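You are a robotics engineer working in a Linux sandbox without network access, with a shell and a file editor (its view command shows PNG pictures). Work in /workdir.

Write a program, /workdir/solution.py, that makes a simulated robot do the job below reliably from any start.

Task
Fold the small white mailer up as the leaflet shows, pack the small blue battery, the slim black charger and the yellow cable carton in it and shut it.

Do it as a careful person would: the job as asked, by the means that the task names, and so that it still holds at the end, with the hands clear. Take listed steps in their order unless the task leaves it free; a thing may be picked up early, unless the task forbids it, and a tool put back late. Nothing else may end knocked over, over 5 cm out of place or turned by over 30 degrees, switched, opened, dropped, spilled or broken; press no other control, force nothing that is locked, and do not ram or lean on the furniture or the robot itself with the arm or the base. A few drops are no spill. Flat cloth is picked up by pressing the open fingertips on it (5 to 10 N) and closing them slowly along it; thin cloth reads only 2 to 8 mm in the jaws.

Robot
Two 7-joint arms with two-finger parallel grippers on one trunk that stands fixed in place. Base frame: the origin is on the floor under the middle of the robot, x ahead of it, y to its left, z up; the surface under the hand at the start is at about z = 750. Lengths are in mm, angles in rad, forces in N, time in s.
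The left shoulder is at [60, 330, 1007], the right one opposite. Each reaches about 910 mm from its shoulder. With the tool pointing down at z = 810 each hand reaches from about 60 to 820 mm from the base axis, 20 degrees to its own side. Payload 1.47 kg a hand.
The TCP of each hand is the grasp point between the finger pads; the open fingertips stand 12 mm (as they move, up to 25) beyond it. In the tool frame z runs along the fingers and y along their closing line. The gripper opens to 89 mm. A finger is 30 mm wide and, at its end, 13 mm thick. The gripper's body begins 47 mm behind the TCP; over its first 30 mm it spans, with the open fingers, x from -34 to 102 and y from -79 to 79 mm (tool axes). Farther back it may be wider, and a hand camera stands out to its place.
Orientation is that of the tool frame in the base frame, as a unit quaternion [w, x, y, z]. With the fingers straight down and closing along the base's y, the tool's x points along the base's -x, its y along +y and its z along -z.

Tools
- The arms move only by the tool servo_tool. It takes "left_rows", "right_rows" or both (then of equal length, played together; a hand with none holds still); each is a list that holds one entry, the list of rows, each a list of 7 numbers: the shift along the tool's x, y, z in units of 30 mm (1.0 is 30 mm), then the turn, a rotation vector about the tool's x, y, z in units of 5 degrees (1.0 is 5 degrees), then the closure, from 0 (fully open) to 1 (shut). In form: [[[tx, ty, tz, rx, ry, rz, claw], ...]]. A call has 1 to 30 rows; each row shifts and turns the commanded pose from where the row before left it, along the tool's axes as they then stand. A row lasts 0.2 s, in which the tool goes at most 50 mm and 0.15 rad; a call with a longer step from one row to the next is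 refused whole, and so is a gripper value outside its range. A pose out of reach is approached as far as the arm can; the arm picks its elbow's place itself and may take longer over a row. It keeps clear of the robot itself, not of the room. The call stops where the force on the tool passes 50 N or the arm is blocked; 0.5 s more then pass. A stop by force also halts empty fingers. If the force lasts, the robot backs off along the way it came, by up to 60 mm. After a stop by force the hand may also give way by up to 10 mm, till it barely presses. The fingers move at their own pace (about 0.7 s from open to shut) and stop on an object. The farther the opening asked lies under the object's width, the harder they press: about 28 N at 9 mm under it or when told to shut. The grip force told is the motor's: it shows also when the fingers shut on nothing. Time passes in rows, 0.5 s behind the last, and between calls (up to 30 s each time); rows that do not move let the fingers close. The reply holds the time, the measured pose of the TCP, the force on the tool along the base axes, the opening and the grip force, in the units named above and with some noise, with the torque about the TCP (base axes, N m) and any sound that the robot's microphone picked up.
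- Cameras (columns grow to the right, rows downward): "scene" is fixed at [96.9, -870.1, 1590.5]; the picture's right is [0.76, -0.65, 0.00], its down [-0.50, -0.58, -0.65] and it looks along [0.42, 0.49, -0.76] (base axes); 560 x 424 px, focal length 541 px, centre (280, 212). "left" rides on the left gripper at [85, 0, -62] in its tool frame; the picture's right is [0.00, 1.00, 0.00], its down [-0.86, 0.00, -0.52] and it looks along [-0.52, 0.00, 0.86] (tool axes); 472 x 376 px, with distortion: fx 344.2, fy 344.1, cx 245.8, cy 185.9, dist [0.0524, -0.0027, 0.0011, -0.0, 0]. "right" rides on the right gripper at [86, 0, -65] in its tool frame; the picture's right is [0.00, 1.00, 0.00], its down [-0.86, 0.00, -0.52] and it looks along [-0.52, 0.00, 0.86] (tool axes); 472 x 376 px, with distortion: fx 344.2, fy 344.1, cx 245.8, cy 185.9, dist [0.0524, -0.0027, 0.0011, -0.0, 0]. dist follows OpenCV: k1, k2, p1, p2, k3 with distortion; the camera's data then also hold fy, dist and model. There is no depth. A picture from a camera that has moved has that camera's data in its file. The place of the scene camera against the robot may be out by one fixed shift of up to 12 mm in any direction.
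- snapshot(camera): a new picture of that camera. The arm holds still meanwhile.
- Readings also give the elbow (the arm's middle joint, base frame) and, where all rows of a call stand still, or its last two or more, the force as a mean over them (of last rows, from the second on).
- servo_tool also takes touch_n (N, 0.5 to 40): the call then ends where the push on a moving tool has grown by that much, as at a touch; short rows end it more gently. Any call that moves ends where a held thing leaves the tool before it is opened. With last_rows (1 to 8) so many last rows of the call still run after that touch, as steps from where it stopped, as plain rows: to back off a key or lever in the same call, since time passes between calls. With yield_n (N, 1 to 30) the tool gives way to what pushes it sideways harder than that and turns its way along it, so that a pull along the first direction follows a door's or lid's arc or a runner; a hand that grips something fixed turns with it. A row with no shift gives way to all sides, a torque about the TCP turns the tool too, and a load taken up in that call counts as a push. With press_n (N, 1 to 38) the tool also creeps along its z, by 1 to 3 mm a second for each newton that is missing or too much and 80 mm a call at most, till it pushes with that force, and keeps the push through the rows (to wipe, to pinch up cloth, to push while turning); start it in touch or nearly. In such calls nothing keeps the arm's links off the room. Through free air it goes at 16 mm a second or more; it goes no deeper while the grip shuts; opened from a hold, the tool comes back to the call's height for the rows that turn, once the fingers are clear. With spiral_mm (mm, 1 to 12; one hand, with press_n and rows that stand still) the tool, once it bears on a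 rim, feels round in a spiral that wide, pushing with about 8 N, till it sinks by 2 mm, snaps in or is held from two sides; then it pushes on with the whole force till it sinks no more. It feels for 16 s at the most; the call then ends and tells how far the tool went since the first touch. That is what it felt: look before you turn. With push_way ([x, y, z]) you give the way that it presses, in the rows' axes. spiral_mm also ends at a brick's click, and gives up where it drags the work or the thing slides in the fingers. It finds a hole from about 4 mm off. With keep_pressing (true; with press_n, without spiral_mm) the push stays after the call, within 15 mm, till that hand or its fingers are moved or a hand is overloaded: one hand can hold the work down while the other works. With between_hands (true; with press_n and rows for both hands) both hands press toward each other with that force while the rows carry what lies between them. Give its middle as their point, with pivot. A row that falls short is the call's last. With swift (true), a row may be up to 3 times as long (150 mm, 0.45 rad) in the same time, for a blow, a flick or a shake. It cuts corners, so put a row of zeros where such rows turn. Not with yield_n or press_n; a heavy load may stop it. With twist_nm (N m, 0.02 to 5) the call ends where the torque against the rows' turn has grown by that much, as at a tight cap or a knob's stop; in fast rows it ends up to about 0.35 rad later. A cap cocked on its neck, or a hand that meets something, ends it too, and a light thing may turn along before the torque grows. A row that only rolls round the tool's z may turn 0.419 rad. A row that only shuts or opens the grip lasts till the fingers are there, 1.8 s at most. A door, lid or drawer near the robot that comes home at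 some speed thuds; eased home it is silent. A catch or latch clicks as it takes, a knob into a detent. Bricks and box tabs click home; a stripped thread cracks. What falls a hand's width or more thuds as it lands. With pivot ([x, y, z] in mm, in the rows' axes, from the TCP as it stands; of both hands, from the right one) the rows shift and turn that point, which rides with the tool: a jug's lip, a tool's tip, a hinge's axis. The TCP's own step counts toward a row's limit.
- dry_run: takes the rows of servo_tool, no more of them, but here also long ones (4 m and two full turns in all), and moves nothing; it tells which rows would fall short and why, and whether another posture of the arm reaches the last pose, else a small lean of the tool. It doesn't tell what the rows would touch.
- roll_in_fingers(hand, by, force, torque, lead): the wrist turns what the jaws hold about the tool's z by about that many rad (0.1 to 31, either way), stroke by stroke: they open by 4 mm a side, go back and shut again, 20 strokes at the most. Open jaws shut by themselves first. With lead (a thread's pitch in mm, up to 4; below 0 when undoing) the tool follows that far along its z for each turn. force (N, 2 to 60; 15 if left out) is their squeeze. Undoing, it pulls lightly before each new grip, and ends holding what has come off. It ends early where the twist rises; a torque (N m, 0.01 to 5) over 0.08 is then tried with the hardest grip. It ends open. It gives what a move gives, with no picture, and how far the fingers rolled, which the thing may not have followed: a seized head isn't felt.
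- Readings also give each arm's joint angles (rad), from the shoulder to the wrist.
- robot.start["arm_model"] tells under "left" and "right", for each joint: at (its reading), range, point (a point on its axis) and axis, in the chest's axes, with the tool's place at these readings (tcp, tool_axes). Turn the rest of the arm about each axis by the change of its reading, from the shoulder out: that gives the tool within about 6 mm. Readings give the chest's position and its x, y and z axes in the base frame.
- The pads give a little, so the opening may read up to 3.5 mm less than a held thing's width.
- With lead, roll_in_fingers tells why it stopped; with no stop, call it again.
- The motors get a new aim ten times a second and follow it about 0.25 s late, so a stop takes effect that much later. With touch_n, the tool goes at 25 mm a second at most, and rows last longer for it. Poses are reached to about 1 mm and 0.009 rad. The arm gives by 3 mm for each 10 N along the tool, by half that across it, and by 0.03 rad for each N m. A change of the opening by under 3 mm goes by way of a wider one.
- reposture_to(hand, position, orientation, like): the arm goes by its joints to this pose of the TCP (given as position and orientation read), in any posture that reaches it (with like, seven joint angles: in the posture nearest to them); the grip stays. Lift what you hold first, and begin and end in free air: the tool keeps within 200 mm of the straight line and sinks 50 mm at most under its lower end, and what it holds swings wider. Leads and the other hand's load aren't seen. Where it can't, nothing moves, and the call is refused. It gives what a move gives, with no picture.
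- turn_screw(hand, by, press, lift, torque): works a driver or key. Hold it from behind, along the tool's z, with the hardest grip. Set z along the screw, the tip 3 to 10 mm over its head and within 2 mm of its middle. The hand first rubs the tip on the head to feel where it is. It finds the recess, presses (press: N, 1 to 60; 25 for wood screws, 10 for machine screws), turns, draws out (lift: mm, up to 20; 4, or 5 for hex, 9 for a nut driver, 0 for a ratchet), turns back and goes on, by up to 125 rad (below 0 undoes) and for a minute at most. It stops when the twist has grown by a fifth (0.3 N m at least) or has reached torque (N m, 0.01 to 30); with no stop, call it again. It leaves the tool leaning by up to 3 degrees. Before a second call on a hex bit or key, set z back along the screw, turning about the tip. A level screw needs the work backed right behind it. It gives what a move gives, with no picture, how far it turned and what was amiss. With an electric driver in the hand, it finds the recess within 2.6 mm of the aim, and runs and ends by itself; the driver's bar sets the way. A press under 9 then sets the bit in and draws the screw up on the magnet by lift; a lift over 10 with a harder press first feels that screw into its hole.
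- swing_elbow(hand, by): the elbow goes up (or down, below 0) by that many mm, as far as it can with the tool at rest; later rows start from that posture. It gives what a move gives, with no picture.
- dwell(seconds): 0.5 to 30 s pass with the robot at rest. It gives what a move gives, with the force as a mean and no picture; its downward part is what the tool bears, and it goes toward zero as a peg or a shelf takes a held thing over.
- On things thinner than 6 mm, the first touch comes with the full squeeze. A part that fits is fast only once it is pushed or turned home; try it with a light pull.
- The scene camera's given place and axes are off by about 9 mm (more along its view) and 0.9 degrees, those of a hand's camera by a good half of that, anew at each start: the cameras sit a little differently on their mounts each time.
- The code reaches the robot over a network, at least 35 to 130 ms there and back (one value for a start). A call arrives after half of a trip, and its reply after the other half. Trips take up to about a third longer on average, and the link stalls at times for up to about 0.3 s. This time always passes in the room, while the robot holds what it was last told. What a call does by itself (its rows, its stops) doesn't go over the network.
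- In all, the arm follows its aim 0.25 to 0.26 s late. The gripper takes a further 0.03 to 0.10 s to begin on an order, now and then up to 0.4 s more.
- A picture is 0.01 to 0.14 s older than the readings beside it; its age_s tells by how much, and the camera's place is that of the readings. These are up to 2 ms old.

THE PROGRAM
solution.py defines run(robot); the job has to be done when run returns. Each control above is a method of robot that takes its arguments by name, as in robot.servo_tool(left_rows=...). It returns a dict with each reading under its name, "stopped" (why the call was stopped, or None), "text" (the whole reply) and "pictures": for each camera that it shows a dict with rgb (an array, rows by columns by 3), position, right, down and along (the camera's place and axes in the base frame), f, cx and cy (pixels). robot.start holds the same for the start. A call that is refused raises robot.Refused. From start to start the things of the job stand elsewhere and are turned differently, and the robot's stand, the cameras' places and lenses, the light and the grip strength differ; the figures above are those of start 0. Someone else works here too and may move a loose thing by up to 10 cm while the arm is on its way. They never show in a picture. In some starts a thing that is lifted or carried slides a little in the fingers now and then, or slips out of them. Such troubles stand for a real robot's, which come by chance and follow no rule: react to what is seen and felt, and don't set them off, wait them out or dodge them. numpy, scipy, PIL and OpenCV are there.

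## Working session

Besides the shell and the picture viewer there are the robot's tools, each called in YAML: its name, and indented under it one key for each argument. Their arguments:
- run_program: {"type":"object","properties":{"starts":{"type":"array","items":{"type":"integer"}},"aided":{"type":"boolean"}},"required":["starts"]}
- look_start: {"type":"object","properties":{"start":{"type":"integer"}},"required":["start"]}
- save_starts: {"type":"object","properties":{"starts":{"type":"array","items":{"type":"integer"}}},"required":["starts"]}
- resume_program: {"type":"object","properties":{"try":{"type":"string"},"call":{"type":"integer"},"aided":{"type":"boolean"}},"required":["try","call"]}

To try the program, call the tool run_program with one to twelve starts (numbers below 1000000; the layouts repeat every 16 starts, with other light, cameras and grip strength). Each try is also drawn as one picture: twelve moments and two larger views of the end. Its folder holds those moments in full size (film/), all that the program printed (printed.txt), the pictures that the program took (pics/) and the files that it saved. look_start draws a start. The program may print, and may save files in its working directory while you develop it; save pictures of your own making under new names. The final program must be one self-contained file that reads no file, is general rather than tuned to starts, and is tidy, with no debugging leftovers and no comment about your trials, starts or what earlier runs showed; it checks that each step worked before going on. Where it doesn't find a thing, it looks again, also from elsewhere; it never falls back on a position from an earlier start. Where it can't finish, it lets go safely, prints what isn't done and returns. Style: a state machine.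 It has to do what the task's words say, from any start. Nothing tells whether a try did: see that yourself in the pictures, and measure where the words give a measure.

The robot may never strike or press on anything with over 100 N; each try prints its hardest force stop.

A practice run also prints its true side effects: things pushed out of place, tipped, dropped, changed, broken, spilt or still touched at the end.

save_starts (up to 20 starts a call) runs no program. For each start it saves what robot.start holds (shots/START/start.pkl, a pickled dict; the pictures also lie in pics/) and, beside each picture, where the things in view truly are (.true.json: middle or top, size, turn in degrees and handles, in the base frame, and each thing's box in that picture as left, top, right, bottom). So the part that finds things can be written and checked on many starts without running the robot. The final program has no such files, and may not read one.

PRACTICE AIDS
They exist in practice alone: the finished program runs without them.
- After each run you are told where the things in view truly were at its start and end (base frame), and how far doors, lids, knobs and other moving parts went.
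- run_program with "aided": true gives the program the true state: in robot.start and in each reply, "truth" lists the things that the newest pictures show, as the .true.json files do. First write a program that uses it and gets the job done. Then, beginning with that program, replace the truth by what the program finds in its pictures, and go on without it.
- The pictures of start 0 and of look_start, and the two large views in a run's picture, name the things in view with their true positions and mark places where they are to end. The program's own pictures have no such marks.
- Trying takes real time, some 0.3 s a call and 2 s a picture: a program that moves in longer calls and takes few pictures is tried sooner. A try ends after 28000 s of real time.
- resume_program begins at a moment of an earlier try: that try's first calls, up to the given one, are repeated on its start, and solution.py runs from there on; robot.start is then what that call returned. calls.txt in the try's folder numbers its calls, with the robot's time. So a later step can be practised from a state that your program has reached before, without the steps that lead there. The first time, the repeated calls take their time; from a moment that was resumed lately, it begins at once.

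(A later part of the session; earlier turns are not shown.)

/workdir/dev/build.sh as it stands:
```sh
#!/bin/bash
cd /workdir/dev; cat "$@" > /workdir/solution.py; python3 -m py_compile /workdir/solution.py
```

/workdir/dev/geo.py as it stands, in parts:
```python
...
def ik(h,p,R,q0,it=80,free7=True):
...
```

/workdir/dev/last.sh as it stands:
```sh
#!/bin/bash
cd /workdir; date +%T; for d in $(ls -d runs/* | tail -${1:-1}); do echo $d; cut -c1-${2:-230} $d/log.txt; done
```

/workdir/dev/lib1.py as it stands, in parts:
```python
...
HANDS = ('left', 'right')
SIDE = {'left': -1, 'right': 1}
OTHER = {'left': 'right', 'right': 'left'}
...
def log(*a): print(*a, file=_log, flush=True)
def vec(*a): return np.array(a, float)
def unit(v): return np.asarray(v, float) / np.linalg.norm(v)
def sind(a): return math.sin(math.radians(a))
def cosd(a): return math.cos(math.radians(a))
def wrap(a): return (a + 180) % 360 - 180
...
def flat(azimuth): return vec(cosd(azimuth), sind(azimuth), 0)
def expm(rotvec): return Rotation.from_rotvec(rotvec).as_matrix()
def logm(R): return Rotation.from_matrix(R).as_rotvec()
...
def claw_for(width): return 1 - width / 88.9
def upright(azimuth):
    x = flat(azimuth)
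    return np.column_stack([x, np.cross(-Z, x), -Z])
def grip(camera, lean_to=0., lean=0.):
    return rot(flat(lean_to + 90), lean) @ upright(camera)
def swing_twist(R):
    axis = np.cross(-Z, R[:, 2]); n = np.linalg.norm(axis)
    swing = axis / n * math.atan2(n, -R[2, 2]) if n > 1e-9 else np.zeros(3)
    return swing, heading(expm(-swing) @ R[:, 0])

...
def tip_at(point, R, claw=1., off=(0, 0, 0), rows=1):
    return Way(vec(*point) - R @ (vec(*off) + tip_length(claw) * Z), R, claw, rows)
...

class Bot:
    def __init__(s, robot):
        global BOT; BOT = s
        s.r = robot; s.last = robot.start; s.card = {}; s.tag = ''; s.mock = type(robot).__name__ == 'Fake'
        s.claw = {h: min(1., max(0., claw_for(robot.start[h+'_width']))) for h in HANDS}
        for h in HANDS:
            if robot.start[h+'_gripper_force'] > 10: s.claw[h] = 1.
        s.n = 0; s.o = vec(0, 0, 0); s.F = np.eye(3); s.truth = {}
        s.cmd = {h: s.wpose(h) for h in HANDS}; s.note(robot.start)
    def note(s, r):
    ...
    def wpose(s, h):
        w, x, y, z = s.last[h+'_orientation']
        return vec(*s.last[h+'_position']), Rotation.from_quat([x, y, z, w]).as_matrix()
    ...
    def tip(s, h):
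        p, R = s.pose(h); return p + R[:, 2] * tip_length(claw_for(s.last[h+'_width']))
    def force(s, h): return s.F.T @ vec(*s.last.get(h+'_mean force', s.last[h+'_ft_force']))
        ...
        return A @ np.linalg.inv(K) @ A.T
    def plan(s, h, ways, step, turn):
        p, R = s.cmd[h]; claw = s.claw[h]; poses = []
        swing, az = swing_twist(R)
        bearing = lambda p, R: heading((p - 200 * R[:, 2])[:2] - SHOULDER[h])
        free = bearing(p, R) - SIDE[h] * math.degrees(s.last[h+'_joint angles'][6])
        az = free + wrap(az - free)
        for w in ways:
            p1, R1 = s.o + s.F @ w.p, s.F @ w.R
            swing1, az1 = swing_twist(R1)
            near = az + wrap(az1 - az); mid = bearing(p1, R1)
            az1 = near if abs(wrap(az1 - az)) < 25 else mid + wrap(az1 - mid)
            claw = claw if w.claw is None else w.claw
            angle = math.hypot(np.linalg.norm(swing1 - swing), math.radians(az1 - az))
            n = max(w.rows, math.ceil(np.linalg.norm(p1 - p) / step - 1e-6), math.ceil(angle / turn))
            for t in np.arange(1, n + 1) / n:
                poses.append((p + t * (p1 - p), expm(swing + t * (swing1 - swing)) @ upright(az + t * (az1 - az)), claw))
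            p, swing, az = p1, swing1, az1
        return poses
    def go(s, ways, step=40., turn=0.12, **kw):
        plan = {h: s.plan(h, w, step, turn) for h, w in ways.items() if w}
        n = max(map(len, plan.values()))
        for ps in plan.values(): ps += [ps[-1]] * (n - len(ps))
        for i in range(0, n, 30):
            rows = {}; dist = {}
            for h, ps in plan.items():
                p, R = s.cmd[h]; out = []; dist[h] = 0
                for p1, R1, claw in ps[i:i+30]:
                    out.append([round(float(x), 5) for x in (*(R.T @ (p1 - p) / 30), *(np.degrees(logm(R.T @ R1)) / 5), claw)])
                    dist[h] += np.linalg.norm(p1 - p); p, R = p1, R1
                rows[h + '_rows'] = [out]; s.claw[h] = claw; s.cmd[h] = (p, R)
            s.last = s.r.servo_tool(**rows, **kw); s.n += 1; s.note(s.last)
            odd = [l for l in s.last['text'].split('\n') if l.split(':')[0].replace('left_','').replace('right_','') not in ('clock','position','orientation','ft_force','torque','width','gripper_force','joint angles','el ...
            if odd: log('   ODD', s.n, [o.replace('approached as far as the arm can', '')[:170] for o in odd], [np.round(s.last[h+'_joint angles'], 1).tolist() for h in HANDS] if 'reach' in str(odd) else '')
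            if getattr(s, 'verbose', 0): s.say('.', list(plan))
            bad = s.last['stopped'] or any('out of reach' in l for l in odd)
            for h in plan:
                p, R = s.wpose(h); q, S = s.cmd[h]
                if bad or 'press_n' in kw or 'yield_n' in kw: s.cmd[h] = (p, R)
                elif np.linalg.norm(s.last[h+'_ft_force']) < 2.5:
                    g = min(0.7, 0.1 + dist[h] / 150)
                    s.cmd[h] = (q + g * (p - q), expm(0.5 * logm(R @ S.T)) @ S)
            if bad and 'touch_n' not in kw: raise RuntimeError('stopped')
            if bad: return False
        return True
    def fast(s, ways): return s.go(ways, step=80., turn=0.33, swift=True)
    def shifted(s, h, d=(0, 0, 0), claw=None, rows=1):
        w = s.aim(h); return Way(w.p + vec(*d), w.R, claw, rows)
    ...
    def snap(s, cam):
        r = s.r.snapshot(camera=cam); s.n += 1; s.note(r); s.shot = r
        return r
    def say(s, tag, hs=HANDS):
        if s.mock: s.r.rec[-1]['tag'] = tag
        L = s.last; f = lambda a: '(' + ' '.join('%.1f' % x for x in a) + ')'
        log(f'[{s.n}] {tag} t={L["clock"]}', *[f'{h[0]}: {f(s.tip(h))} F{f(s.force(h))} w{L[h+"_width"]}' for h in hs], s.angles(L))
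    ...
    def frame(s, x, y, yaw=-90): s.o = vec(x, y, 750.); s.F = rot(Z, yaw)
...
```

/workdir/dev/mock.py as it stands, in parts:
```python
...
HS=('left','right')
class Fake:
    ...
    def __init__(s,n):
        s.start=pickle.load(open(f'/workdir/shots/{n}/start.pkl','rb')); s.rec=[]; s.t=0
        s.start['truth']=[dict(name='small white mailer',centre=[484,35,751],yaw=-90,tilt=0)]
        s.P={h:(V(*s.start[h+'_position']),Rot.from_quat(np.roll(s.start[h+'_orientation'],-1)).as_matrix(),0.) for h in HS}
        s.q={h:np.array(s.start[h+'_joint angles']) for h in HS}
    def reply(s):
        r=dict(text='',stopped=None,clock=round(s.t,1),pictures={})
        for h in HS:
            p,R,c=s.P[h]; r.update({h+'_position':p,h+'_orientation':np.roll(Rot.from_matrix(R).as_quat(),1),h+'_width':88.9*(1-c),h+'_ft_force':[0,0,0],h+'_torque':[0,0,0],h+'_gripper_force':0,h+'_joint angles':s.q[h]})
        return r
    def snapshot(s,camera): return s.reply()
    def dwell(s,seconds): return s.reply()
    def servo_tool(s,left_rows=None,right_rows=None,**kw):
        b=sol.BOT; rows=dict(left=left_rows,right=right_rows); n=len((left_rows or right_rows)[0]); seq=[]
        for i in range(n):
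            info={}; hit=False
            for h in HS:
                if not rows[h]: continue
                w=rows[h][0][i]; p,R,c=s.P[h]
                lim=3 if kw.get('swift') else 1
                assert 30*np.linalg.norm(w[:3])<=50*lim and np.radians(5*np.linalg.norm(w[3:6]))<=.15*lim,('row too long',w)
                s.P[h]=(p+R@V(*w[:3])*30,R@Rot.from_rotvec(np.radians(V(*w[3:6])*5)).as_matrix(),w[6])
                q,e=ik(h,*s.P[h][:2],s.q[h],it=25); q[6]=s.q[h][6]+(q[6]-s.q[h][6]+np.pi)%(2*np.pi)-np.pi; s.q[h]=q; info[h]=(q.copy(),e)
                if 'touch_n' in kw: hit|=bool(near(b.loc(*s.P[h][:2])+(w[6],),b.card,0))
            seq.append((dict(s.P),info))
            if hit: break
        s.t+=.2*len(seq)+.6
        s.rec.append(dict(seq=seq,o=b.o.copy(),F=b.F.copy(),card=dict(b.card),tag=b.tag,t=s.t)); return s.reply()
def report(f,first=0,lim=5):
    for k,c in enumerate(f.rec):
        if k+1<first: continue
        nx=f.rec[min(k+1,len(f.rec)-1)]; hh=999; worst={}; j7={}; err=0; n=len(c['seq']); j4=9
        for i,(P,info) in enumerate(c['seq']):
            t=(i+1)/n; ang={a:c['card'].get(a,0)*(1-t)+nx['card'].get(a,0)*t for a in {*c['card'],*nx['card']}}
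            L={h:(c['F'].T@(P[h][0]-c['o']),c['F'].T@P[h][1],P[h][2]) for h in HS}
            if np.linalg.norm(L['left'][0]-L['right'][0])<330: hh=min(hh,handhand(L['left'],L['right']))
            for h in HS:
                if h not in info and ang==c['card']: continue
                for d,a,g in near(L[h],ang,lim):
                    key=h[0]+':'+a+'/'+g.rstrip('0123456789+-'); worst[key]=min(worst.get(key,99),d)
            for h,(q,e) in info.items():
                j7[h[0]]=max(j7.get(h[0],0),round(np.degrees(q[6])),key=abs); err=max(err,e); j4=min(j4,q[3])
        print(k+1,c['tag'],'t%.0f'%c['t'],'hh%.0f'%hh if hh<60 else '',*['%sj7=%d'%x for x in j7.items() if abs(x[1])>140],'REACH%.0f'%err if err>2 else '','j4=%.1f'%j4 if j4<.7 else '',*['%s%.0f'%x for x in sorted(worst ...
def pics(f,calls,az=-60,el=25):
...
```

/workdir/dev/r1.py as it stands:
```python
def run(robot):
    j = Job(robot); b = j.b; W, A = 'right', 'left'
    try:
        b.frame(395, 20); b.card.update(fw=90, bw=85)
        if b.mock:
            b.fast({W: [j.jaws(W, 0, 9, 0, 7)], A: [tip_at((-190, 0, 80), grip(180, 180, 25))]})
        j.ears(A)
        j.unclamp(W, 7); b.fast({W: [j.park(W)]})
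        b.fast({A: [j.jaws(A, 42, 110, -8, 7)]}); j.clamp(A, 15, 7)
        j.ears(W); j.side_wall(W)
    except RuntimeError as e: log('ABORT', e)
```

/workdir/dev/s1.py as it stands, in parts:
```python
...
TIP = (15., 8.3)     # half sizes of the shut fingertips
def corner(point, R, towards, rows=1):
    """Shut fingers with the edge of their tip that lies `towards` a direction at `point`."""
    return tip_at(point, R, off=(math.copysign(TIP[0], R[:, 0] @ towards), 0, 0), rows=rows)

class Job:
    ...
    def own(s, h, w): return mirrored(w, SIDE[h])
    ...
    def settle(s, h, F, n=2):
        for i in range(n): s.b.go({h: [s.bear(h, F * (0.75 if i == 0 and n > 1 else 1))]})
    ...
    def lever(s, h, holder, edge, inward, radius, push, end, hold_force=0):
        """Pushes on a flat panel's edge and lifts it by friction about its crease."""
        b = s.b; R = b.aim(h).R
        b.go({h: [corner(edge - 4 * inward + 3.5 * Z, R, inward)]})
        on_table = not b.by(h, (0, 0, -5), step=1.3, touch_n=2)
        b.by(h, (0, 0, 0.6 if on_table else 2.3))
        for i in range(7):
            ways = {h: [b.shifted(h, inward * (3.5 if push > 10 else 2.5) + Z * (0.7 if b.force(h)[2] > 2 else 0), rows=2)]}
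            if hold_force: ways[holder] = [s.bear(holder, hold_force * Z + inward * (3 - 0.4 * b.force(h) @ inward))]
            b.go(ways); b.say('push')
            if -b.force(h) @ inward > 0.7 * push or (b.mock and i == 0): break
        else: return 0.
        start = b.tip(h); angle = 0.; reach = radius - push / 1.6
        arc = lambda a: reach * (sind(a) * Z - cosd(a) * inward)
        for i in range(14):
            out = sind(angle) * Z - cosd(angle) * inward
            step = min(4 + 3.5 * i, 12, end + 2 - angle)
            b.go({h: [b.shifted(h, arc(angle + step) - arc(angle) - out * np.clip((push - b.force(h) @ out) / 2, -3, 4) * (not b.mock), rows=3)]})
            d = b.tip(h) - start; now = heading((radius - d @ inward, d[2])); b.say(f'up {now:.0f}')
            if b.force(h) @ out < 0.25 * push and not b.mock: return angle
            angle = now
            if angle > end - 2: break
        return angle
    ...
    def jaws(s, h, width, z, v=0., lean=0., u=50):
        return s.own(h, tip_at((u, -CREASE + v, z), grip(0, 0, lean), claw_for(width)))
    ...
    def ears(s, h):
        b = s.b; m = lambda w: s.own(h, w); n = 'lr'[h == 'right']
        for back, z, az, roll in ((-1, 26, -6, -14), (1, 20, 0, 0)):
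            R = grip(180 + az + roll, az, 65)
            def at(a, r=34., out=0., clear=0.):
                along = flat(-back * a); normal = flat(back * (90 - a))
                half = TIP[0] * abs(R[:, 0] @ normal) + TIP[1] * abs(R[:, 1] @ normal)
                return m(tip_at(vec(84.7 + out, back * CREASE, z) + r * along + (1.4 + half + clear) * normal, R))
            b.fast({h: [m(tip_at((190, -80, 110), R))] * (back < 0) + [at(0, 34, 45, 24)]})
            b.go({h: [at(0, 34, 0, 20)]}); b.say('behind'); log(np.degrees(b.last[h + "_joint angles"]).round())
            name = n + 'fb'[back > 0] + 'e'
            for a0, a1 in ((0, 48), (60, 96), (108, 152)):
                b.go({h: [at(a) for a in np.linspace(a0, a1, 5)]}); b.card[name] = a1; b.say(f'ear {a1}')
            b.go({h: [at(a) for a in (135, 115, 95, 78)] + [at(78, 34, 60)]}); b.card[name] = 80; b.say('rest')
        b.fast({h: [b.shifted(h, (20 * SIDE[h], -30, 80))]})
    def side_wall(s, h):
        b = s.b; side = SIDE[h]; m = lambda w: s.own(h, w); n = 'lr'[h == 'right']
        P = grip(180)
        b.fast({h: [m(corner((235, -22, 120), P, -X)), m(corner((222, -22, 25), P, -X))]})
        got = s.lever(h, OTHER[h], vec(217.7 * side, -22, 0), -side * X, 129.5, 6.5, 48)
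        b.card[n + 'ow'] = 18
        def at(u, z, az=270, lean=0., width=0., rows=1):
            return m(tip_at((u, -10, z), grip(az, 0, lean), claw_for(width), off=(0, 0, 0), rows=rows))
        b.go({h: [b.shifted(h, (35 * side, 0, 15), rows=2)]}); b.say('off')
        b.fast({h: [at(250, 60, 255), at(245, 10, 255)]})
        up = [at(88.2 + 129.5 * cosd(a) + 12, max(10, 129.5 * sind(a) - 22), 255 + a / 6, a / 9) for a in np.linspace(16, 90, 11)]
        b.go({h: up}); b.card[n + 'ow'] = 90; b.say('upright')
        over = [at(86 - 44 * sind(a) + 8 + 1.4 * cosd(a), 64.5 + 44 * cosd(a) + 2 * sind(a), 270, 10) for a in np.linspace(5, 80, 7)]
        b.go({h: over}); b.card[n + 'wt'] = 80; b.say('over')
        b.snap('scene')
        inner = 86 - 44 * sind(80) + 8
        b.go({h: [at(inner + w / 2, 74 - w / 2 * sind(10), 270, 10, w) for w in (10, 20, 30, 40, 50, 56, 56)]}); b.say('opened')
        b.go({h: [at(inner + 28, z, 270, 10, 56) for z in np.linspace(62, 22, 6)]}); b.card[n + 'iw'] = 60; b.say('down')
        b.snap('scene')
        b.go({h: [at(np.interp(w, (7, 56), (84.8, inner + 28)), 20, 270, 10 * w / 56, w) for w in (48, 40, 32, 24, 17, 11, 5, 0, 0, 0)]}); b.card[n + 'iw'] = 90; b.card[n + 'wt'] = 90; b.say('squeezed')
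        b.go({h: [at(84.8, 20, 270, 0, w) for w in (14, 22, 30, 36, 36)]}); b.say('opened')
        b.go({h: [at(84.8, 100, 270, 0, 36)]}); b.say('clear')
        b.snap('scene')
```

```bash
cd /workdir/dev
python3 - <<'E'
s=open('lib1.py').read()
s=s.replace("def expm(rotvec): return Rotation.from_rotvec(rotvec).as_matrix()","def expm(rotvec): return cv2.Rodrigues(np.asarray(rotvec, float))[0]")
s=s.replace("class Bot:",'''class Arm:
    """Foresees the joint angles: the arm follows the tool with the least joint motion."""
    def __init__(s, model, chest):
        s.m = {k: np.array(v, float) for k, v in model.items()}; s.chest = vec(*chest)
    def forward(s, q):
        R, t, axes, points = np.eye(3), s.chest, [], []
        for a, c, turn in zip(s.m['axis'], s.m['point'], q - s.m['at']):
            axes.append(R @ a); points.append(R @ c + t)
            S = expm(a * turn); t = t + R @ (c - S @ c); R = R @ S
        return R @ s.m['tcp'] + t, R @ s.m['tool_axes'].T, np.array(axes), np.array(points)
    def follow(s, q, p, R):
        for _ in range(2):
            at, S, axes, points = s.forward(q)
            J = np.r_[np.cross(axes, at - points).T / 300, axes.T]
            q = q + J.T @ np.linalg.solve(J @ J.T + 1e-4 * np.eye(6), np.r_[(p - at) / 300, logm(R @ S.T)])
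        return q
    def elbow(s, q): return s.forward(q)[3][3]
    def slack(s, q):
        """How far the elbow lies under the top of its circle."""
        points = s.forward(q)[3]; axis = unit(points[5] - points[0]); d = points[3] - points[0]; d -= axis * (d @ axis)
        return np.linalg.norm(d) * math.sqrt(1 - axis[2] ** 2) - d[2]

ELBOW_OUT = {'left': 405, 'right': 470}
class Bot:''')
s=s.replace("        s.cmd = {h: s.wpose(h) for h in HANDS}; s.note","        s.arm = {h: Arm(robot.start['arm_model'][h], robot.start['chest position']) for h in HANDS}\n        s.cmd = {h: s.wpose(h) for h in HANDS}; s.note")
i=s.index("    def plan(s, h"); j=s.index("            rows = {}; dist = {}")
s=s[:i]+'''    def joints(s, h): return vec(*s.last[h + '_joint angles'])
    def plan(s, h, ways, step, turn):
        p, R = s.cmd[h]; claw = s.claw[h]; poses = []; q = s.joints(h)
        swing, az = swing_twist(R)
        for w in ways:
            p1, R1 = s.o + s.F @ w.p, s.F @ w.R
            swing1, az1 = swing_twist(R1); near = wrap(az1 - az)
            claw = claw if w.claw is None else w.claw
            for roll in (near, near - math.copysign(360, near)):
                angle = math.hypot(np.linalg.norm(swing1 - swing), math.radians(roll))
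                n = max(w.rows, math.ceil(np.linalg.norm(p1 - p) / step - 1e-6), math.ceil(angle / turn))
                part = [(p + t * (p1 - p), expm(swing + t * (swing1 - swing)) @ upright(az + t * roll), claw) for t in np.arange(1, n + 1) / n]
                q1 = q
                for pose in part: q1 = s.arm[h].follow(q1, *pose[:2])
                if abs(q1[6]) < math.pi or abs(near) < 25: break
            poses += part; p, swing, az, q = p1, swing1, az + roll, q1
        return poses
    def tucked(s, h, poses):
        """How many of the poses the arm passes before its elbow would swing out."""
        q = s.joints(h); arm = s.arm[h]; before = -SIDE[h] * arm.elbow(q)[1]
        for i, (p, R, _) in enumerate(poses):
            q = arm.follow(q, p, R); out = -SIDE[h] * arm.elbow(q)[1]
            if out > max(ELBOW_OUT[h], before + 1) and arm.slack(q) > 2: return i
        return len(poses)
    def go(s, ways, step=40., turn=0.12, **kw):
        todo = {h: s.plan(h, w, step, turn) for h, w in ways.items() if w}
        n = max(map(len, todo.values()))
        for ps in todo.values(): ps += [ps[-1]] * (n - len(ps))
        while n:
            count = min(n, 30); i = 0
            for h, ps in todo.items():
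                if s.tucked(h, ps[:count]) < count and s.arm[h].slack(s.joints(h)) > 1:
                    s.last = s.r.swing_elbow(hand=h, by=200); s.n += 1; log('   swing', h, np.round(s.last[h + '_elbow']))
                count = min(count, max(2, s.tucked(h, ps[:count])))
            plan = {h: ps[:count] for h, ps in todo.items()}; todo = {h: ps[count:] for h, ps in todo.items()}; n -= count
'''+s[j:]
s=s.replace("            if getattr(s, 'verbose', 0)","            if s.last['left_elbow'][1] > 415: log('   ELBOW', s.last['left_elbow'])\n            if getattr(s, 'verbose', 0)")
open('lib1.py','w').write(s)
s=open('mock.py').read()
s=s.replace("s.q={h:np.array(s.start[h+'_joint angles']) for h in HS}","s.q={h:np.array(s.start[h+'_joint angles']) for h in HS}; s.arm={h:sol.Arm(s.start['arm_model'][h],s.start['chest position']) for h in HS}")
s=s.replace("h+'_joint angles':s.q[h]})","h+'_joint angles':s.q[h],h+'_elbow':s.arm[h].elbow(s.q[h])})")
s=s.replace("    def dwell(",'''    def swing_elbow(s,hand,by):
        a=s.arm[hand]; q=s.q[hand]; s.t+=1.3
        for i in range(200):
            at,S,ax,pt=a.forward(q); J=np.r_[np.cross(ax,at-pt).T/300,ax.T]; nl=np.linalg.svd(J)[2][-1]*.02
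            q1=max((q+nl,q-nl),key=lambda x:a.elbow(x)[2]); q1=a.follow(q1,*s.P[hand][:2])
            if a.elbow(q1)[2]<=a.elbow(q)[2]: break
            q=q1
        s.q[hand]=q; return s.reply()
    def dwell(''')
s=s.replace("q,e=ik(h,*s.P[h][:2],s.q[h],it=25); q[6]=s.q[h][6]+(q[6]-s.q[h][6]+np.pi)%(2*np.pi)-np.pi; s.q[h]=q; info[h]=(q.copy(),e)","q=s.arm[h].follow(s.q[h],*s.P[h][:2]); e=np.linalg.norm(s.arm[h].forward(q)[0]-s.P[h][0]); s.q[h]=q; info[h]=(q.copy(),e)")
s=s.replace("j4=min(j4,q[3])","j4=min(j4,q[3]); rg=f.arm[h].m['range']; lim_.update({h[0]+str(i+1) for i in range(6) if not rg[i,0]+.1<q[i]<rg[i,1]-.1}); ey=max(ey,f.arm[h].elbow(q)[1])")
s=s.replace("n=len(c['seq']); j4=9","n=len(c['seq']); j4=9; lim_=set(); ey=0")
s=s.replace("'REACH%.0f'%err if err>2 else '',","'REACH%.0f'%err if err>2 else '','LIM%s'%lim_ if lim_ else '','EY%.0f'%ey if ey>410 else '',")
open('mock.py','w').write(s)
s=open('s1.py').read()
s=s.replace("[at(0, 34, 45, 24)]","[at(0, 34, 28, 24)]").replace("tip_at((190, -80, 110), R)","tip_at((160, -70, 120), R)").replace("at(78, 34, 60)","at(78, 34, 45)").replace('; log(np.degrees(b.last[h + "_joint angles"]).round())','')
open('s1.py','w').write(s)
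E
./build.sh lib1.py s1.py r1.py; time python3 mock.py 2>&1 | cut -c1-170 | sed -E 's/ [lr]:(fw|base|table)\/(back|pad|heel|link)-?[0-9]+//g' | awk 'NF>3'; grep -E "swing|ELBOW" /tmp/mock/log.txt
```

```text
1  t4      r:tf/cam1 r:rfe/back2
4 behind t9  lj7=-158    
5 ear 48 t11  lj7=-156     l:lfe/pad0
6 ear 96 t12  lj7=-153     l:lfe/pad-1
7 ear 152 t14  lj7=-153     l:lfe/back-1 l:lfe/pad-0
8 rest t16  lj7=-153     l:lfe/pad3 l:lfe/back4
10 behind t18  lj7=-156    
11 ear 48 t19  lj7=-161     l:lbe/pad-1 l:lbe/back-0
12 ear 96 t21  lj7=-162     l:lbe/pad-1 l:lbe/back4
13 ear 152 t22  lj7=-162     l:llw/body-0 l:lbe/pad1
14 rest t24  lj7=-162     l:low/pad4
19 pinched t34  REACH7   
23 behind t42  rj7=-157    
24 ear 48 t44  rj7=-156    
25 ear 96 t46  rj7=-152    
26 ear 152 t47  rj7=-151    
27 rest t49  rj7=-153    
29 behind t51  rj7=-157    
30 ear 48 t52  rj7=-161    
31 ear 96 t54  rj7=-162    
32 ear 152 t56  rj7=-162    
33 rest t58  rj7=-163    
39 push t64      r:riw/pad0
40 up 4 t65      r:riw/pad2
41 up 11 t66     
42 up 22 t68     
43 up 33 t69     
44 up 45 t70     
45 up 50 t71     
48 upright t77 hh59 rj7=-154     r:riw/heel-4 r:riw/link-4
49 over t79 hh17 rj7=-154    
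50 opened t81 hh18 rj7=-155    
51 down t82 hh28 rj7=-160     r:riw/pad-3
52 squeezed t85 hh23 rj7=-157     r:riw/back-8 r:rfe/back-7 r:riw/pad-6 r:rfe/pad-6
53 opened t87 hh23 rj7=-142     r:rfe/back-3 r:rfe/pad-3 r:rbe/pad-0 r:riw/back2 r:riw/pad2 r:row/back2
54 clear t88 hh25 rj7=-141    
   swing left [  31.  321. 1303.]
   swing right [ -10. -356. 1295.]
   swing right [ -48. -340. 1284.]
real	0m18.255s
user	0m18.353s
sys	0m0.079s
```

resume_program:
  try: "031_start8"
  call: 61
  aided: true

```text
start 8: the program ran to its end; ended at 191 s after 66 calls; force stops 0; side effects: spares mailer front is still touched; picture: runs/035_start8/film.png
truly, at the start (base frame, mm): small white mailer middle [484.0, 35.0, 751.0], turned -89.0 degrees; small blue battery middle [651.0, 280.0, 759.0], turned -34.0 degrees; small white mailer inside top [488.0, 35.0, 753.0], turned -89.0 degrees; slim black charger middle [575.0, -246.0, 758.0], turned 107.0 degrees; yellow cable carton middle [587.0, -321.0, 758.0], turned -111.0 degrees; small white mailer left front ear middle [401.0, 141.0, 751.0], turned to -0.0 degrees (shut 90.0, open 0.0); small white mailer left outer wall middle [482.0, 155.0, 751.0], turned to -0.0 degrees (shut 90.0, open 0.0); small white mailer left wall top middle [482.0, 190.0, 751.0], turned to -0.0 degrees (shut 90.0, open 0.0); small white mailer left inner wall middle [481.0, 224.0, 751.0], turned to 0.0 degrees (shut 90.0, open 0.0); small white mailer front wall middle [401.0, 34.0, 751.0], turned to 0.0 degrees (shut 90.0, open 0.0); small white mailer left back ear middle [564.0, 143.0, 751.0], turned to 0.0 degrees (shut 90.0, open 0.0); small white mailer right inner wall middle [486.0, -154.0, 751.0],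 turned to 0.0 degrees (shut 90.0, open 0.0); small white mailer right wall top middle [485.0, -120.0, 751.0], turned to -0.0 degrees (shut 90.0, open 0.0); small white mailer back wall middle [567.0, 36.0, 751.0], turned to -0.0 degrees (shut 90.0, open 0.0); small white mailer right front ear middle [403.0, -74.0, 751.0], turned to -0.0 degrees (shut 90.0, open 0.0); small white mailer right outer wall middle [485.0, -85.0, 751.0], turned to -0.0 degrees (shut 90.0, open 0.0)
truly, at the end (base frame, mm): small white mailer middle [395.0, 20.0, 752.0], turned -90.0 degrees; small white mailer inside top [399.0, 20.0, 753.0], turned -90.0 degrees; slim black charger middle [575.0, -246.0, 758.0], turned 107.0 degrees; yellow cable carton middle [587.0, -321.0, 758.0], turned -111.0 degrees; small white mailer left front ear middle [365.0, 111.0, 782.0], turned to 77.2 degrees (shut 90.0, open 0.0); small white mailer front wall middle [343.0, 21.0, 783.0], turned to 89.3 degrees (shut 90.0, open 0.0); small white mailer left outer wall middle [395.0, 141.0, 752.0], turned to 0.2 degrees (shut 90.0, open 0.0); small white mailer right front ear middle [365.0, -69.0, 782.0], turned to 78.6 degrees (shut 90.0, open 0.0); small white mailer left back ear middle [436.0, 112.0, 787.0], turned to 72.1 degrees (shut 90.0, open 0.0); small white mailer right lid wing middle [483.0, -80.0, 858.0], turned to 0.1 degrees (shut 90.0, open 0.0); small white mailer right back ear middle [436.0, -71.0, 787.0], turned to 72.1 degrees (shut 90.0, open 0.0); small white mailer left wall top middle [395.0, 175.0, 752.0], turned to 0.8 degrees (shut 90.0, open 0.0); small white mailer back wall middle [457.0, 20.0, 781.0], turned to 70.5 degrees (shut 90.0, open 0.0); small white mailer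 right outer wall middle [394.0, -100.0, 752.0], turned to 0.0 degrees (shut 90.0, open 0.0); small white mailer lid middle [483.0, 20.0, 858.0], turned to 0.6 degrees (shut 90.0, open 0.0); small white mailer right wall top middle [394.0, -134.0, 752.0], turned to 2.3 degrees (shut 90.0, open 0.0)
truly, parts that move: small white mailer left front ear turns from 90 (shut) to 0 (open) degrees: -0 at the start, -10.9 to 152.6 on the way, 77.2 at the end; small white mailer left outer wall turns from 90 (shut) to 0 (open) degrees: -0 at the start, -0.3 to 0.2 on the way, 0.2 at the end; small white mailer left wall top turns from 90 (shut) to 0 (open) degrees: -0 at the start, -1 to 0.9 on the way, 0.8 at the end; small white mailer left inner wall turns from 90 (shut) to 0 (open) degrees: 0 at the start, 0 to 0.9 on the way, 0.8 at the end; small white mailer front wall turns from 90 (shut) to 0 (open) degrees: 0 at the start, 0 to 91.9 on the way, 89.3 at the end; small white mailer left back ear turns from 90 (shut) to 0 (open) degrees: 0 at the start, -0.9 to 143.2 on the way, 72.1 at the end; small white mailer right inner wall turns from 90 (shut) to 0 (open) degrees: 0 at the start, -1.6 to 13.1 on the way, -1.5 at the end; small white mailer right wall top turns from 90 (shut) to 0 (open) degrees: -0 at the start, -0.1 to 13.6 on the way, 2.3 at the end
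```

```bash
cd /workdir; dev/last.sh 1 230
```

```text
10:21:20
runs/035_start8
   swing left [  71.  392. 1297.]
   ELBOW [56.4, 453.1, 1278.6]
   swing left [  45.  370. 1300.]
   swing left [  28.  365. 1302.]
[7] behind t=102.7 l: (-118.7 -85.6 27.6) F(0.4 0.4 0.2) w0.0 r: (48.9 -52.3 9.2) F(4.1 -3.6 24.9) w3.2 lfe=-11 fw=90 rfe=-11 lwt=-1 liw=1 bw=78 rbe=-1 lbe=-1 M=[ 1. -0.  2.] y-90 t0
[8] ear 48 t=104.3 l: (-117.2 -34.1 25.8) F(0.2 -1.2 0.3) w0.0 r: (48.9 -52.1 9.1) F(5.2 -3.1 25.8) w3.2 lfe=47 fw=90 lwt=-1 rfe=-11 liw=1 lbe=-1 bw=78 rbe=-1 M=[ 1. -0.  2.] y-90 t0
[9] ear 96 t=106.0 l: (-89.2 -15.9 25.9) F(-0.3 0.1 -0.6) w0.0 r: (48.8 -52.1 9.0) F(4.1 -3.1 23.7) w3.2 lfe=96 fw=90 rfe=-11 lwt=-1 lbe=-1 liw=1 bw=78 rbe=-1 M=[ 1. -0.  2.] y-90 t0
[10] ear 152 t=107.6 l: (-61.0 -25.7 25.1) F(-1.5 1.2 -0.9) w0.0 r: (48.7 -52.1 8.9) F(3.7 -3.6 25.0) w3.2 lfe=153 fw=89 rfe=-11 lwt=-1 lbe=-1 liw=1 bw=78 rbe=-1 M=[ 1. -0.  2.] y-90 t0
[11] rest t=109.5 l: (-144.0 -20.4 25.7) F(-0.5 0.0 0.5) w0.0 r: (48.7 -52.0 8.8) F(2.6 -1.3 22.3) w3.2 lwt=-1 liw=1 fw=89 rfe=-11 lfe=77 lbe=-1 bw=78 rbe=-1 M=[ 1. -0.  2.] y-90 t0
[13] behind t=112.0 l: (-118.7 83.0 20.0) F(0.5 0.9 -0.6) w0.0 r: (48.7 -52.0 8.7) F(2.3 -1.7 22.3) w2.8 lbe=-1 fw=89 rfe=-11 lwt=-1 liw=1 bw=78 rbe=-1 lfe=77 M=[0. 0. 2.] y-90 t0
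[14] ear 48 t=113.6 l: (-124.2 39.3 22.6) F(-5.1 7.4 1.2) w0.0 r: (48.7 -52.6 8.7) F(2.2 -2.8 22.8) w3.2 lbe=22 fw=92 rfe=-11 liw=1 row=1 lfe=77 bw=97 rbe=-1 M=[-1. -2.  4.] y-89 t2
[15] ear 96 t=116.0 l: (-93.3 17.6 20.8) F(-1.6 1.0 -0.2) w0.0 r: (48.5 -52.4 8.2) F(2.1 -2.5 22.2) w3.2 lbe=90 fw=90 lwt=1 rfe=-11 lfe=77 liw=1 row=1 bw=91 rbe=-1 M=[-0. -1.  2.] y-89 t0
[16] ear 152 t=117.6 l: (-61.5 25.3 20.2) F(-0.9 -0.2 -0.3) w0.0 r: (48.5 -52.1 8.2) F(1.0 -3.1 21.4) w3.2 lbe=143 fw=89 rfe=-11 lfe=82 lwt=1 bw=74 row=1 liw=1 rbe=-1 M=[-0. -1.  2.] y-90 t0
[17] rest t=119.4 l: (-147.4 18.8 20.6) F(0.7 0.3 0.3) w0.0 r: (48.4 -52.2 8.1) F(2.0 -2.4 19.6) w3.2 lwt=1 liw=1 fw=90 rfe=-11 lbe=72 row=1 lfe=77 bw=71 rbe=-1 M=[-0. -1.  2.] y-90 t0
[19] released t=123.1 l: (-168.2 -9.6 102.8) F(-0.6 -0.2 -0.3) w0.0 r: (51.3 -62.6 78.2) F(-0.5 0.7 -0.6) w42.1 fw=80 rfe=-11 liw=1 lwt=1 lfe=77 lbe=72 bw=71 rbe=-1 M=[-0. -1.  1.] y-90 t0
[22] pinched t=129.7 l: (-48.8 -51.8 8.8) F(-0.1 -0.3 0.6) w2.9 r: (232.1 -26.2 169.0) F(-0.2 -0.3 -0.2) w0.4 lfe=77 fw=90 lbe=72 lwt=1 bw=71 liw=1 rfe=-11 l=1 M=[ 1. -0.  2.] y-90 t0
[23] clamped t=131.1 l: (-48.7 -51.7 8.7) F(4.7 -2.5 16.9) w3.3 r: (232.2 -26.4 169.0) F(-0.6 0.0 1.0) w0.4 lfe=77 fw=89 lbe=72 lwt=1 bw=71 liw=1 rfe=-11 l=1 M=[ 2. -0.  2.] y-90 t0
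   swing right [   9. -412. 1290.]
   swing right [ -21. -410. 1283.]
   swing right [ -35. -406. 1277.]
   swing right [ -32. -368. 1287.]
[32] behind t=142.2 l: (-49.1 -51.7 8.4) F(2.4 -0.8 15.5) w2.7 r: (118.6 -84.6 25.5) F(0.3 -0.9 0.3) w0.4 lfe=77 rfe=-11 fw=89 lbe=72 lwt=1 bw=71 liw=1 rbe=-1 M=[ 1. -0.  2.] y-90 t0
[33] ear 48 t=144.6 l: (-49.0 -51.4 8.1) F(2.7 -0.4 16.2) w3.4 r: (117.6 -35.5 22.4) F(1.6 -1.2 -0.9) w0.4 rfe=47 lfe=77 fw=89 lbe=72 rbe=-1 lwt=1 bw=71 liw=1 M=[1. 1. 2.] y-90 t0
[34] ear 96 t=146.2 l: (-49.2 -51.4 7.9) F(2.0 0.1 14.9) w3.4 r: (89.0 -16.8 26.4) F(0.9 0.2 -0.7) w0.4 rfe=99 lfe=77 fw=89 rbe=-1 lbe=72 lwt=1 bw=71 M=[1. 1. 1.] y-90 t0
[35] ear 152 t=147.8 l: (-49.3 -51.5 7.7) F(2.4 -1.5 16.0) w2.8 r: (61.1 -26.4 26.0) F(1.5 0.3 0.2) w0.4 rfe=155 lfe=77 fw=89 rbe=-1 lbe=72 lwt=1 bw=71 M=[ 1. -0.  2.] y-90 t0
[36] rest t=150.4 l: (-49.5 -51.5 7.5) F(1.5 -0.9 14.4) w2.8 r: (144.6 -17.6 26.8) F(-0.1 -0.3 -0.5) w0.4 lfe=77 fw=89 rfe=79 rbe=-1 lbe=72 lwt=1 bw=71 M=[ 1. -0.  1.] y-90 t0
[38] behind t=153.7 l: (-49.5 -51.5 7.3) F(0.4 -0.6 14.9) w2.8 r: (118.1 81.7 20.8) F(-0.1 0.3 -0.3) w0.4 lfe=77 fw=89 lbe=72 lwt=1 rfe=79 bw=71 M=[ 1. -0.  1.] y-90 t0
[39] ear 48 t=155.3 l: (-49.6 -51.9 7.2) F(1.3 0.8 13.7) w3.3 r: (115.9 33.9 21.5) F(0.7 1.2 0.0) w0.4 rbe=45 lfe=77 fw=90 rfe=79 lbe=72 bw=93 lwt=1 M=[ 1. -1.  2.] y-91 t1
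[40] ear 96 t=156.9 l: (-49.7 -51.7 7.0) F(1.4 -0.1 13.9) w3.3 r: (89.0 15.9 20.9) F(1.7 1.0 0.3) w0.4 rbe=100 lfe=77 rfe=79 fw=89 lbe=72 bw=92 lwt=1 M=[ 1. -0.  2.] y-90 t0
[41] ear 152 t=158.5 l: (-49.7 -51.4 6.7) F(2.2 0.1 11.4) w2.9 r: (58.7 24.3 21.0) F(0.4 -0.6 0.3) w0.4 rbe=142 lfe=77 fw=89 rfe=85 bw=74 lbe=72 lwt=1 M=[0. 0. 2.] y-90 t0
[42] rest t=160.3 l: (-49.7 -51.5 6.4) F(0.6 1.4 12.5) w2.9 r: (145.5 20.3 18.7) F(-0.3 -0.4 0.2) w0.4 lfe=77 fw=89 rbe=72 rfe=79 lbe=72 lwt=1 bw=71 M=[0. 0. 2.] y-90 t0
[48] push t=167.3 l: (-50.4 -51.6 6.0) F(0.3 -0.1 0.2) w2.9 r: (234.4 -22.0 0.1) F(0.8 -0.5 0.0) w0.4 lfe=77 fw=89 lbe=72 lwt=1 bw=71 rfe=79 liw=1 rbe=72 M=[0. 0. 2.] y-90 t0
[49] push t=168.3 l: (-51.2 -51.8 5.9) F(-1.9 -0.3 1.4) w2.9 r: (232.8 -21.9 0.2) F(2.3 -0.6 -0.4) w0.4 lfe=77 fw=89 lbe=72 lwt=1 bw=71 rfe=79 liw=1 rbe=72 M=[-1.  0.  1.] y-90 t0
[50] push t=169.3 l: (-52.2 -51.8 5.9) F(-4.8 -0.5 1.3) w2.9 r: (231.8 -21.3 -0.0) F(6.1 -1.4 3.0) w0.4 lfe=77 fw=89 lbe=72 lwt=1 bw=71 rfe=79 liw=1 rbe=72 M=[-2.  0.  2.] y-90 t0
[51] up 4 t=170.5 l: (-52.6 -51.9 5.9) F(-6.0 -2.1 2.9) w2.9 r: (230.8 -21.1 8.2) F(4.9 -0.0 0.2) w0.4 lfe=77 fw=90 riw=1 rwt=2 lbe=72 lwt=1 row=2 bw=71 rfe=79 liw=1 rbe=72 M=[-3.  0.  2.] y-90 t0
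[52] up 11 t=171.7 l: (-52.5 -52.0 5.9) F(-5.2 0.0 0.8) w2.9 r: (228.3 -22.2 24.2) F(6.0 0.6 1.3) w0.4 lfe=77 fw=90 riw=7 rwt=7 lbe=72 lwt=1 row=4 bw=71 rfe=79 liw=1 rbe=72 M=[-3. -1.  1.] y-90 t0
[53] up 22 t=172.9 l: (-52.0 -52.1 5.9) F(-3.7 0.0 0.1) w2.9 r: (219.9 -22.2 47.5) F(3.8 0.6 0.4) w0.4 lfe=77 fw=90 riw=13 rwt=14 lbe=72 lwt=1 row=9 bw=71 rfe=79 liw=1 rbe=72 M=[-2. -1.  2.] y-90 t0
[54] up 35 t=174.1 l: (-50.2 -51.5 6.0) F(-0.3 -0.9 -0.4) w2.9 r: (204.3 -21.6 71.6) F(0.3 -0.1 -1.2) w0.4 lfe=77 fw=89 riw=-2 lbe=72 rwt=2 lwt=1 bw=71 rfe=79 rbe=72 liw=1 M=[0. 0. 2.] y-90 t0
[55] off t=175.1 l: (-50.6 -51.6 5.8) F(0.1 -0.0 -0.1) w2.9 r: (240.8 -21.5 87.2) F(0.5 0.3 -0.1) w0.4 lfe=77 fw=89 lbe=72 lwt=1 riw=-2 bw=71 rwt=2 rfe=79 liw=1 M=[-1.  0.  2.] y-90 t0
[57] upright t=179.6 l: (-50.5 -51.5 6.0) F(-0.3 -0.5 0.5) w2.9 r: (99.0 -11.2 107.9) F(-0.5 0.3 -0.5) w0.4 lfe=77 fw=89 lbe=72 rfe=79 rbe=72 lwt=1 bw=71 rwt=2 M=[-1.  0.  2.] y-90 t0
[58] over t=181.6 l: (-50.5 -51.5 5.9) F(0.2 0.7 -0.4) w2.9 r: (51.8 -8.9 73.5) F(-1.5 -0.4 -0.6) w0.4 lfe=77 fw=89 rfe=79 rbe=72 lbe=72 bw=71 lwt=1 rwt=2 M=[-1.  0.  2.] y-90 t0
[60] opened t=183.7 l: (-50.5 -51.6 5.9) F(-0.4 0.1 0.6) w2.9 r: (79.5 -9.1 69.5) F(0.2 0.2 0.0) w56.0 lfe=77 fw=89 rfe=79 rbe=72 lbe=72 rwt=2 lwt=1 bw=71 M=[-1.  0.  2.] y-90 t0
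[61] down t=185.6 l: (-50.5 -51.6 5.9) F(-0.6 -0.5 0.5) w2.9 r: (79.0 -11.1 22.5) F(-0.4 0.9 0.1) w56.0 rfe=79 lfe=77 rbe=72 fw=89 rwt=2 lbe=72 bw=71 riw=-2 lwt=1 M=[-1.  0.  2.] y-90 t0
[63] squeezed t=188.2 l: (-50.2 -51.7 5.8) F(1.4 -0.3 0.1) w2.9 r: (85.2 -9.9 20.7) F(-1.3 0.5 0.2) w3.2 rfe=89 lfe=77 rbe=72 fw=89 rwt=2 lbe=72 bw=70 riw=-2 lwt=1 M=[-0. -1.  2.] y-90 t0
[64] opened t=190.3 l: (-50.5 -51.6 5.9) F(0.4 0.1 0.0) w2.9 r: (84.8 -9.3 20.7) F(-0.1 0.7 0.2) w36.1 rfe=79 lfe=77 rbe=72 fw=89 rwt=2 lbe=72 bw=70 riw=-2 lwt=1 M=[-1.  0.  2.] y-90 t0
[65] clear t=191.3 l: (-50.5 -51.6 5.9) F(0.1 0.1 0.1) w2.9 r: (87.3 -10.9 99.4) F(0.1 0.6 -0.7) w36.1 lfe=77 fw=89 rfe=79 lbe=72 rbe=72 lwt=1 bw=70 rwt=2 M=[-1.  0.  2.] y-90 t0
```

```bash
cd /workdir/dev
python3 - <<'E'
s=open('lib1.py').read()
s=s.replace("            for h in plan:\n                p, R = s.wpose(h); q, S","            for h in HANDS if bad else plan:\n                p, R = s.wpose(h); q, S")
open('lib1.py','w').write(s)
s=open('s1.py').read()
i=s.index("        b.go({h: [corner(edge - 4 * inward"); j=s.index("        for i in range(7):")
s=s[:i]+"        b.go({h: [corner(edge - 4 * inward + 5 * Z, R, inward), corner(edge - 4 * inward - 0.6 * Z, R, inward, 2)]})\n"+s[j:]
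s=s.replace("+ Z * (0.7 if b.force(h)[2] > 2 else 0), rows=2)]}","+ Z * (0.7 if b.force(h)[2] > 2.5 else 0.3 - b.tip(h)[2] if b.tip(h)[2] > 0.5 else 0), rows=2)]}")
i=s.index("    def side_wall")
s=s[:i]+'''    def curl(s, h):
        b = s.b; side = SIDE[h]; m = lambda w: s.own(h, w); n = 'lr'[h == 'right']
        P = grip(180)
        b.fast({h: [m(corner((235, -22, 110), P, -X)), m(corner((222, -22, 25), P, -X))]})
        s.settle(OTHER[h], 20 * Z, 1)
        got = s.lever(h, OTHER[h], vec(217.7 * side, -22, 0), -side * X, 63, 9.5, 66, 20)
        b.card[n + 'iw'] = 25
        b.go({h: [b.shifted(h, (35 * side, 0, 5), rows=2)]}); b.say('off')
    def side_wall(s, h):
        b = s.b; side = SIDE[h]; m = lambda w: s.own(h, w); n = 'lr'[h == 'right']
        def at(u, z, az=270, lean=0., width=0., rows=1):
            return m(tip_at((u, -10, z), grip(az, 0, lean), claw_for(width), rows=rows))
        def on(outer, top, rho=42., back=0.):
            a = outer + top; c = vec(88.2, 1.4, 0) + 63.1 * flat(outer) + 6.8 * flat(outer + top / 2) + rho * flat(a) + 1.4 * flat(a - 90)
            low = max(cosd(a), 0)
            return at(c[0] + 8.3 + 19 * low + back, c[1] - 12 * low, np.interp(a, (25, 110), (255, 270)), np.interp(a, (80, 150), (15, 0)))
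        first = on(0, 25, back=14)
        b.fast({h: [first._replace(p=first.p + vec(10 * side, 0, 40))]}); b.go({h: [first]})
        for part in ([(0, 25), (3, 33), (6, 40), (10, 45)], [(o, 45) for o in (17, 24, 31, 38, 45)], [(o, 45) for o in (53, 61, 69, 77, 85, 92)], [(92, 55, 40), (92, 65, 38), (92, 75, 36), (92, 85, 34)]):
            b.go({h: [on(*a) for a in part]}); o, t = part[-1][:2]; b.card.update({n + 'ow': o, n + 'wt': t / 2, n + 'iw': t / 2}); b.say(f'roll {o} {t}')
        inner = 55
        b.go({h: [at(inner + w / 2, 73, 270, 0, w) for w in (10, 20, 30, 40, 48, 48)]}); b.say('opened')
        for zs in ((66, 58, 50), (42, 33, 24)):
            b.go({h: [at(inner + 24, z, 270, 0, 48) for z in zs]}); b.card.update({n + 'wt': 75, n + 'iw': 75}); b.say('down')
        for ws in ((40, 32, 24, 24), (17, 12, 12), (6, 0, 0, 0)):
            b.go({h: [at(np.interp(w, (7, 48), (84.8, inner + 24)), 24, 270, 0, w) for w in ws]}); b.card[n + 'iw'] = 90; b.card[n + 'wt'] = 90; b.say('squeezed')
        b.go({h: [at(84.8, 24, 270, 0, w) for w in (14, 22, 30, 36, 36)]}); b.say('opened')
        b.go({h: [at(84.8, 110, 270, 0, 36)]}); b.say('clear')
        b.snap(h)
'''
open('s1.py','w').write(s)
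E
cat > r1.py <<'E'
def run(robot):
    j = Job(robot); b = j.b; W, A = 'right', 'left'
    try:
        b.frame(395, 20); b.card.update(fw=90, bw=72, rfe=80, rbe=80, lfe=80, lbe=80)
        if b.mock:
            b.fast({A: [j.jaws(A, 0, 6, 0, 7)], W: [tip_at((170, 0, 100), grip(180, 0, 65))]})
        j.curl(W); j.side_wall(W)
    except RuntimeError as e: log('ABORT', e)
E
./build.sh lib1.py s1.py r1.py; time python3 mock.py 2>&1 | cut -c1-170 | sed -E 's/ l:(fw|base|table)\/(back|pad|heel|link|body|cam|knuckle|xbox)-?[0-9]+//g' | awk 'NF>3'; sed -n 103,106p ../runs/035_start8/calls.txt
```

```text
4  t9      r:table/pad-1 r:riw/pad3
5 push t10      l:lfe/body-7
6 up 4 t12      r:riw/pad0 r:table/pad1
7 up 10 t13      r:riw/pad3
8 up 20 t14     
9 up 31 t15     
10 up 42 t16     
11 up 53 t18     
12 up 64 t19      l:lfe/body-7
16 roll 10 45 t24  rj7=-180     l:lfe/body-7
17 roll 45 45 t25  rj7=-171     l:lfe/body-7
18 roll 92 45 t27 hh19 rj7=-158     l:lfe/body-7
19 roll 92 85 t29 hh8     l:lfe/body-7
20 opened t30 hh13     l:lfe/body-7
21 down t32 hh27     l:lfe/body-7
22 down t33 hh25     r:riw/pad0 r:riw/back4
23 squeezed t34 hh26 rj7=-141     l:lfe/body-7
24 squeezed t36 hh28 rj7=-141     r:rfe/pad-4 r:rfe/back-4 r:riw/back-0 r:riw/pad-0 r:rwt/back-0 r:rwt/pad-0
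25 squeezed t37 hh29 rj7=-141     r:rfe/back-7 r:riw/back-7 r:rfe/pad-5 r:riw/pad-5 r:rwt/back-5 r:row/pad-4
26 opened t38 hh29 rj7=-141     l:lfe/body-7
27 clear t40 hh30 rj7=-141    
103 160.3 s servo_tool
104 161.5 s servo_tool
105 163.3 s servo_tool
106 164.1 s servo_tool
real	0m9.810s
user	0m9.581s
sys	0m0.182s
```

```bash
cd /workdir/dev; python3 - <<'E'
s=open('s1.py').read()
s=s.replace("return at(c[0] + 8.3 + 19 * low + back, c[1] - 12 * low, np.interp(a, (25, 110), (255, 270)), np.interp(a, (80, 150), (15, 0)))","az = np.interp(a, (55, 130), (235, 270)); half = TIP[0] * abs(cosd(az)) + TIP[1] * abs(sind(az))\n            return at(c[0] + half + 17 * low + back, c[1] - 12 * low, az, np.interp(a, (80, 180), (10, 5)))")
s=s.replace("(92, 85, 34)]","(92, 85, 32)]").replace("inner = 55","inner = 57")
s=s.replace("at(inner + w / 2, 73, 270, 0, w)","at(inner + w / 2, 73, 270, 5 - w / 10, w)")
open('s1.py','w').write(s)
E
./build.sh lib1.py s1.py r1.py; time python3 mock.py 2>&1 | cut -c1-170 | sed -E 's/ l:(fw|base|table|lfe)\/(back|pad|heel|link|body|cam|knuckle|xbox)-?[0-9]+//g' | awk 'NF>3' | sed -n 9,16p
```

```text
16 roll 10 45 t23  rj7=-148    
17 roll 45 45 t25  rj7=-143    
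18 roll 92 45 t27 hh25 rj7=-149    
19 roll 92 85 t28 hh16 rj7=-146    
20 opened t30 hh21 rj7=-143    
21 down t31 hh28    
22 down t32 hh26     r:riw/pad-1 r:riw/back2
23 squeezed t34 hh27 rj7=-141    
real	0m8.223s
user	0m8.353s
sys	0m0.090s
```

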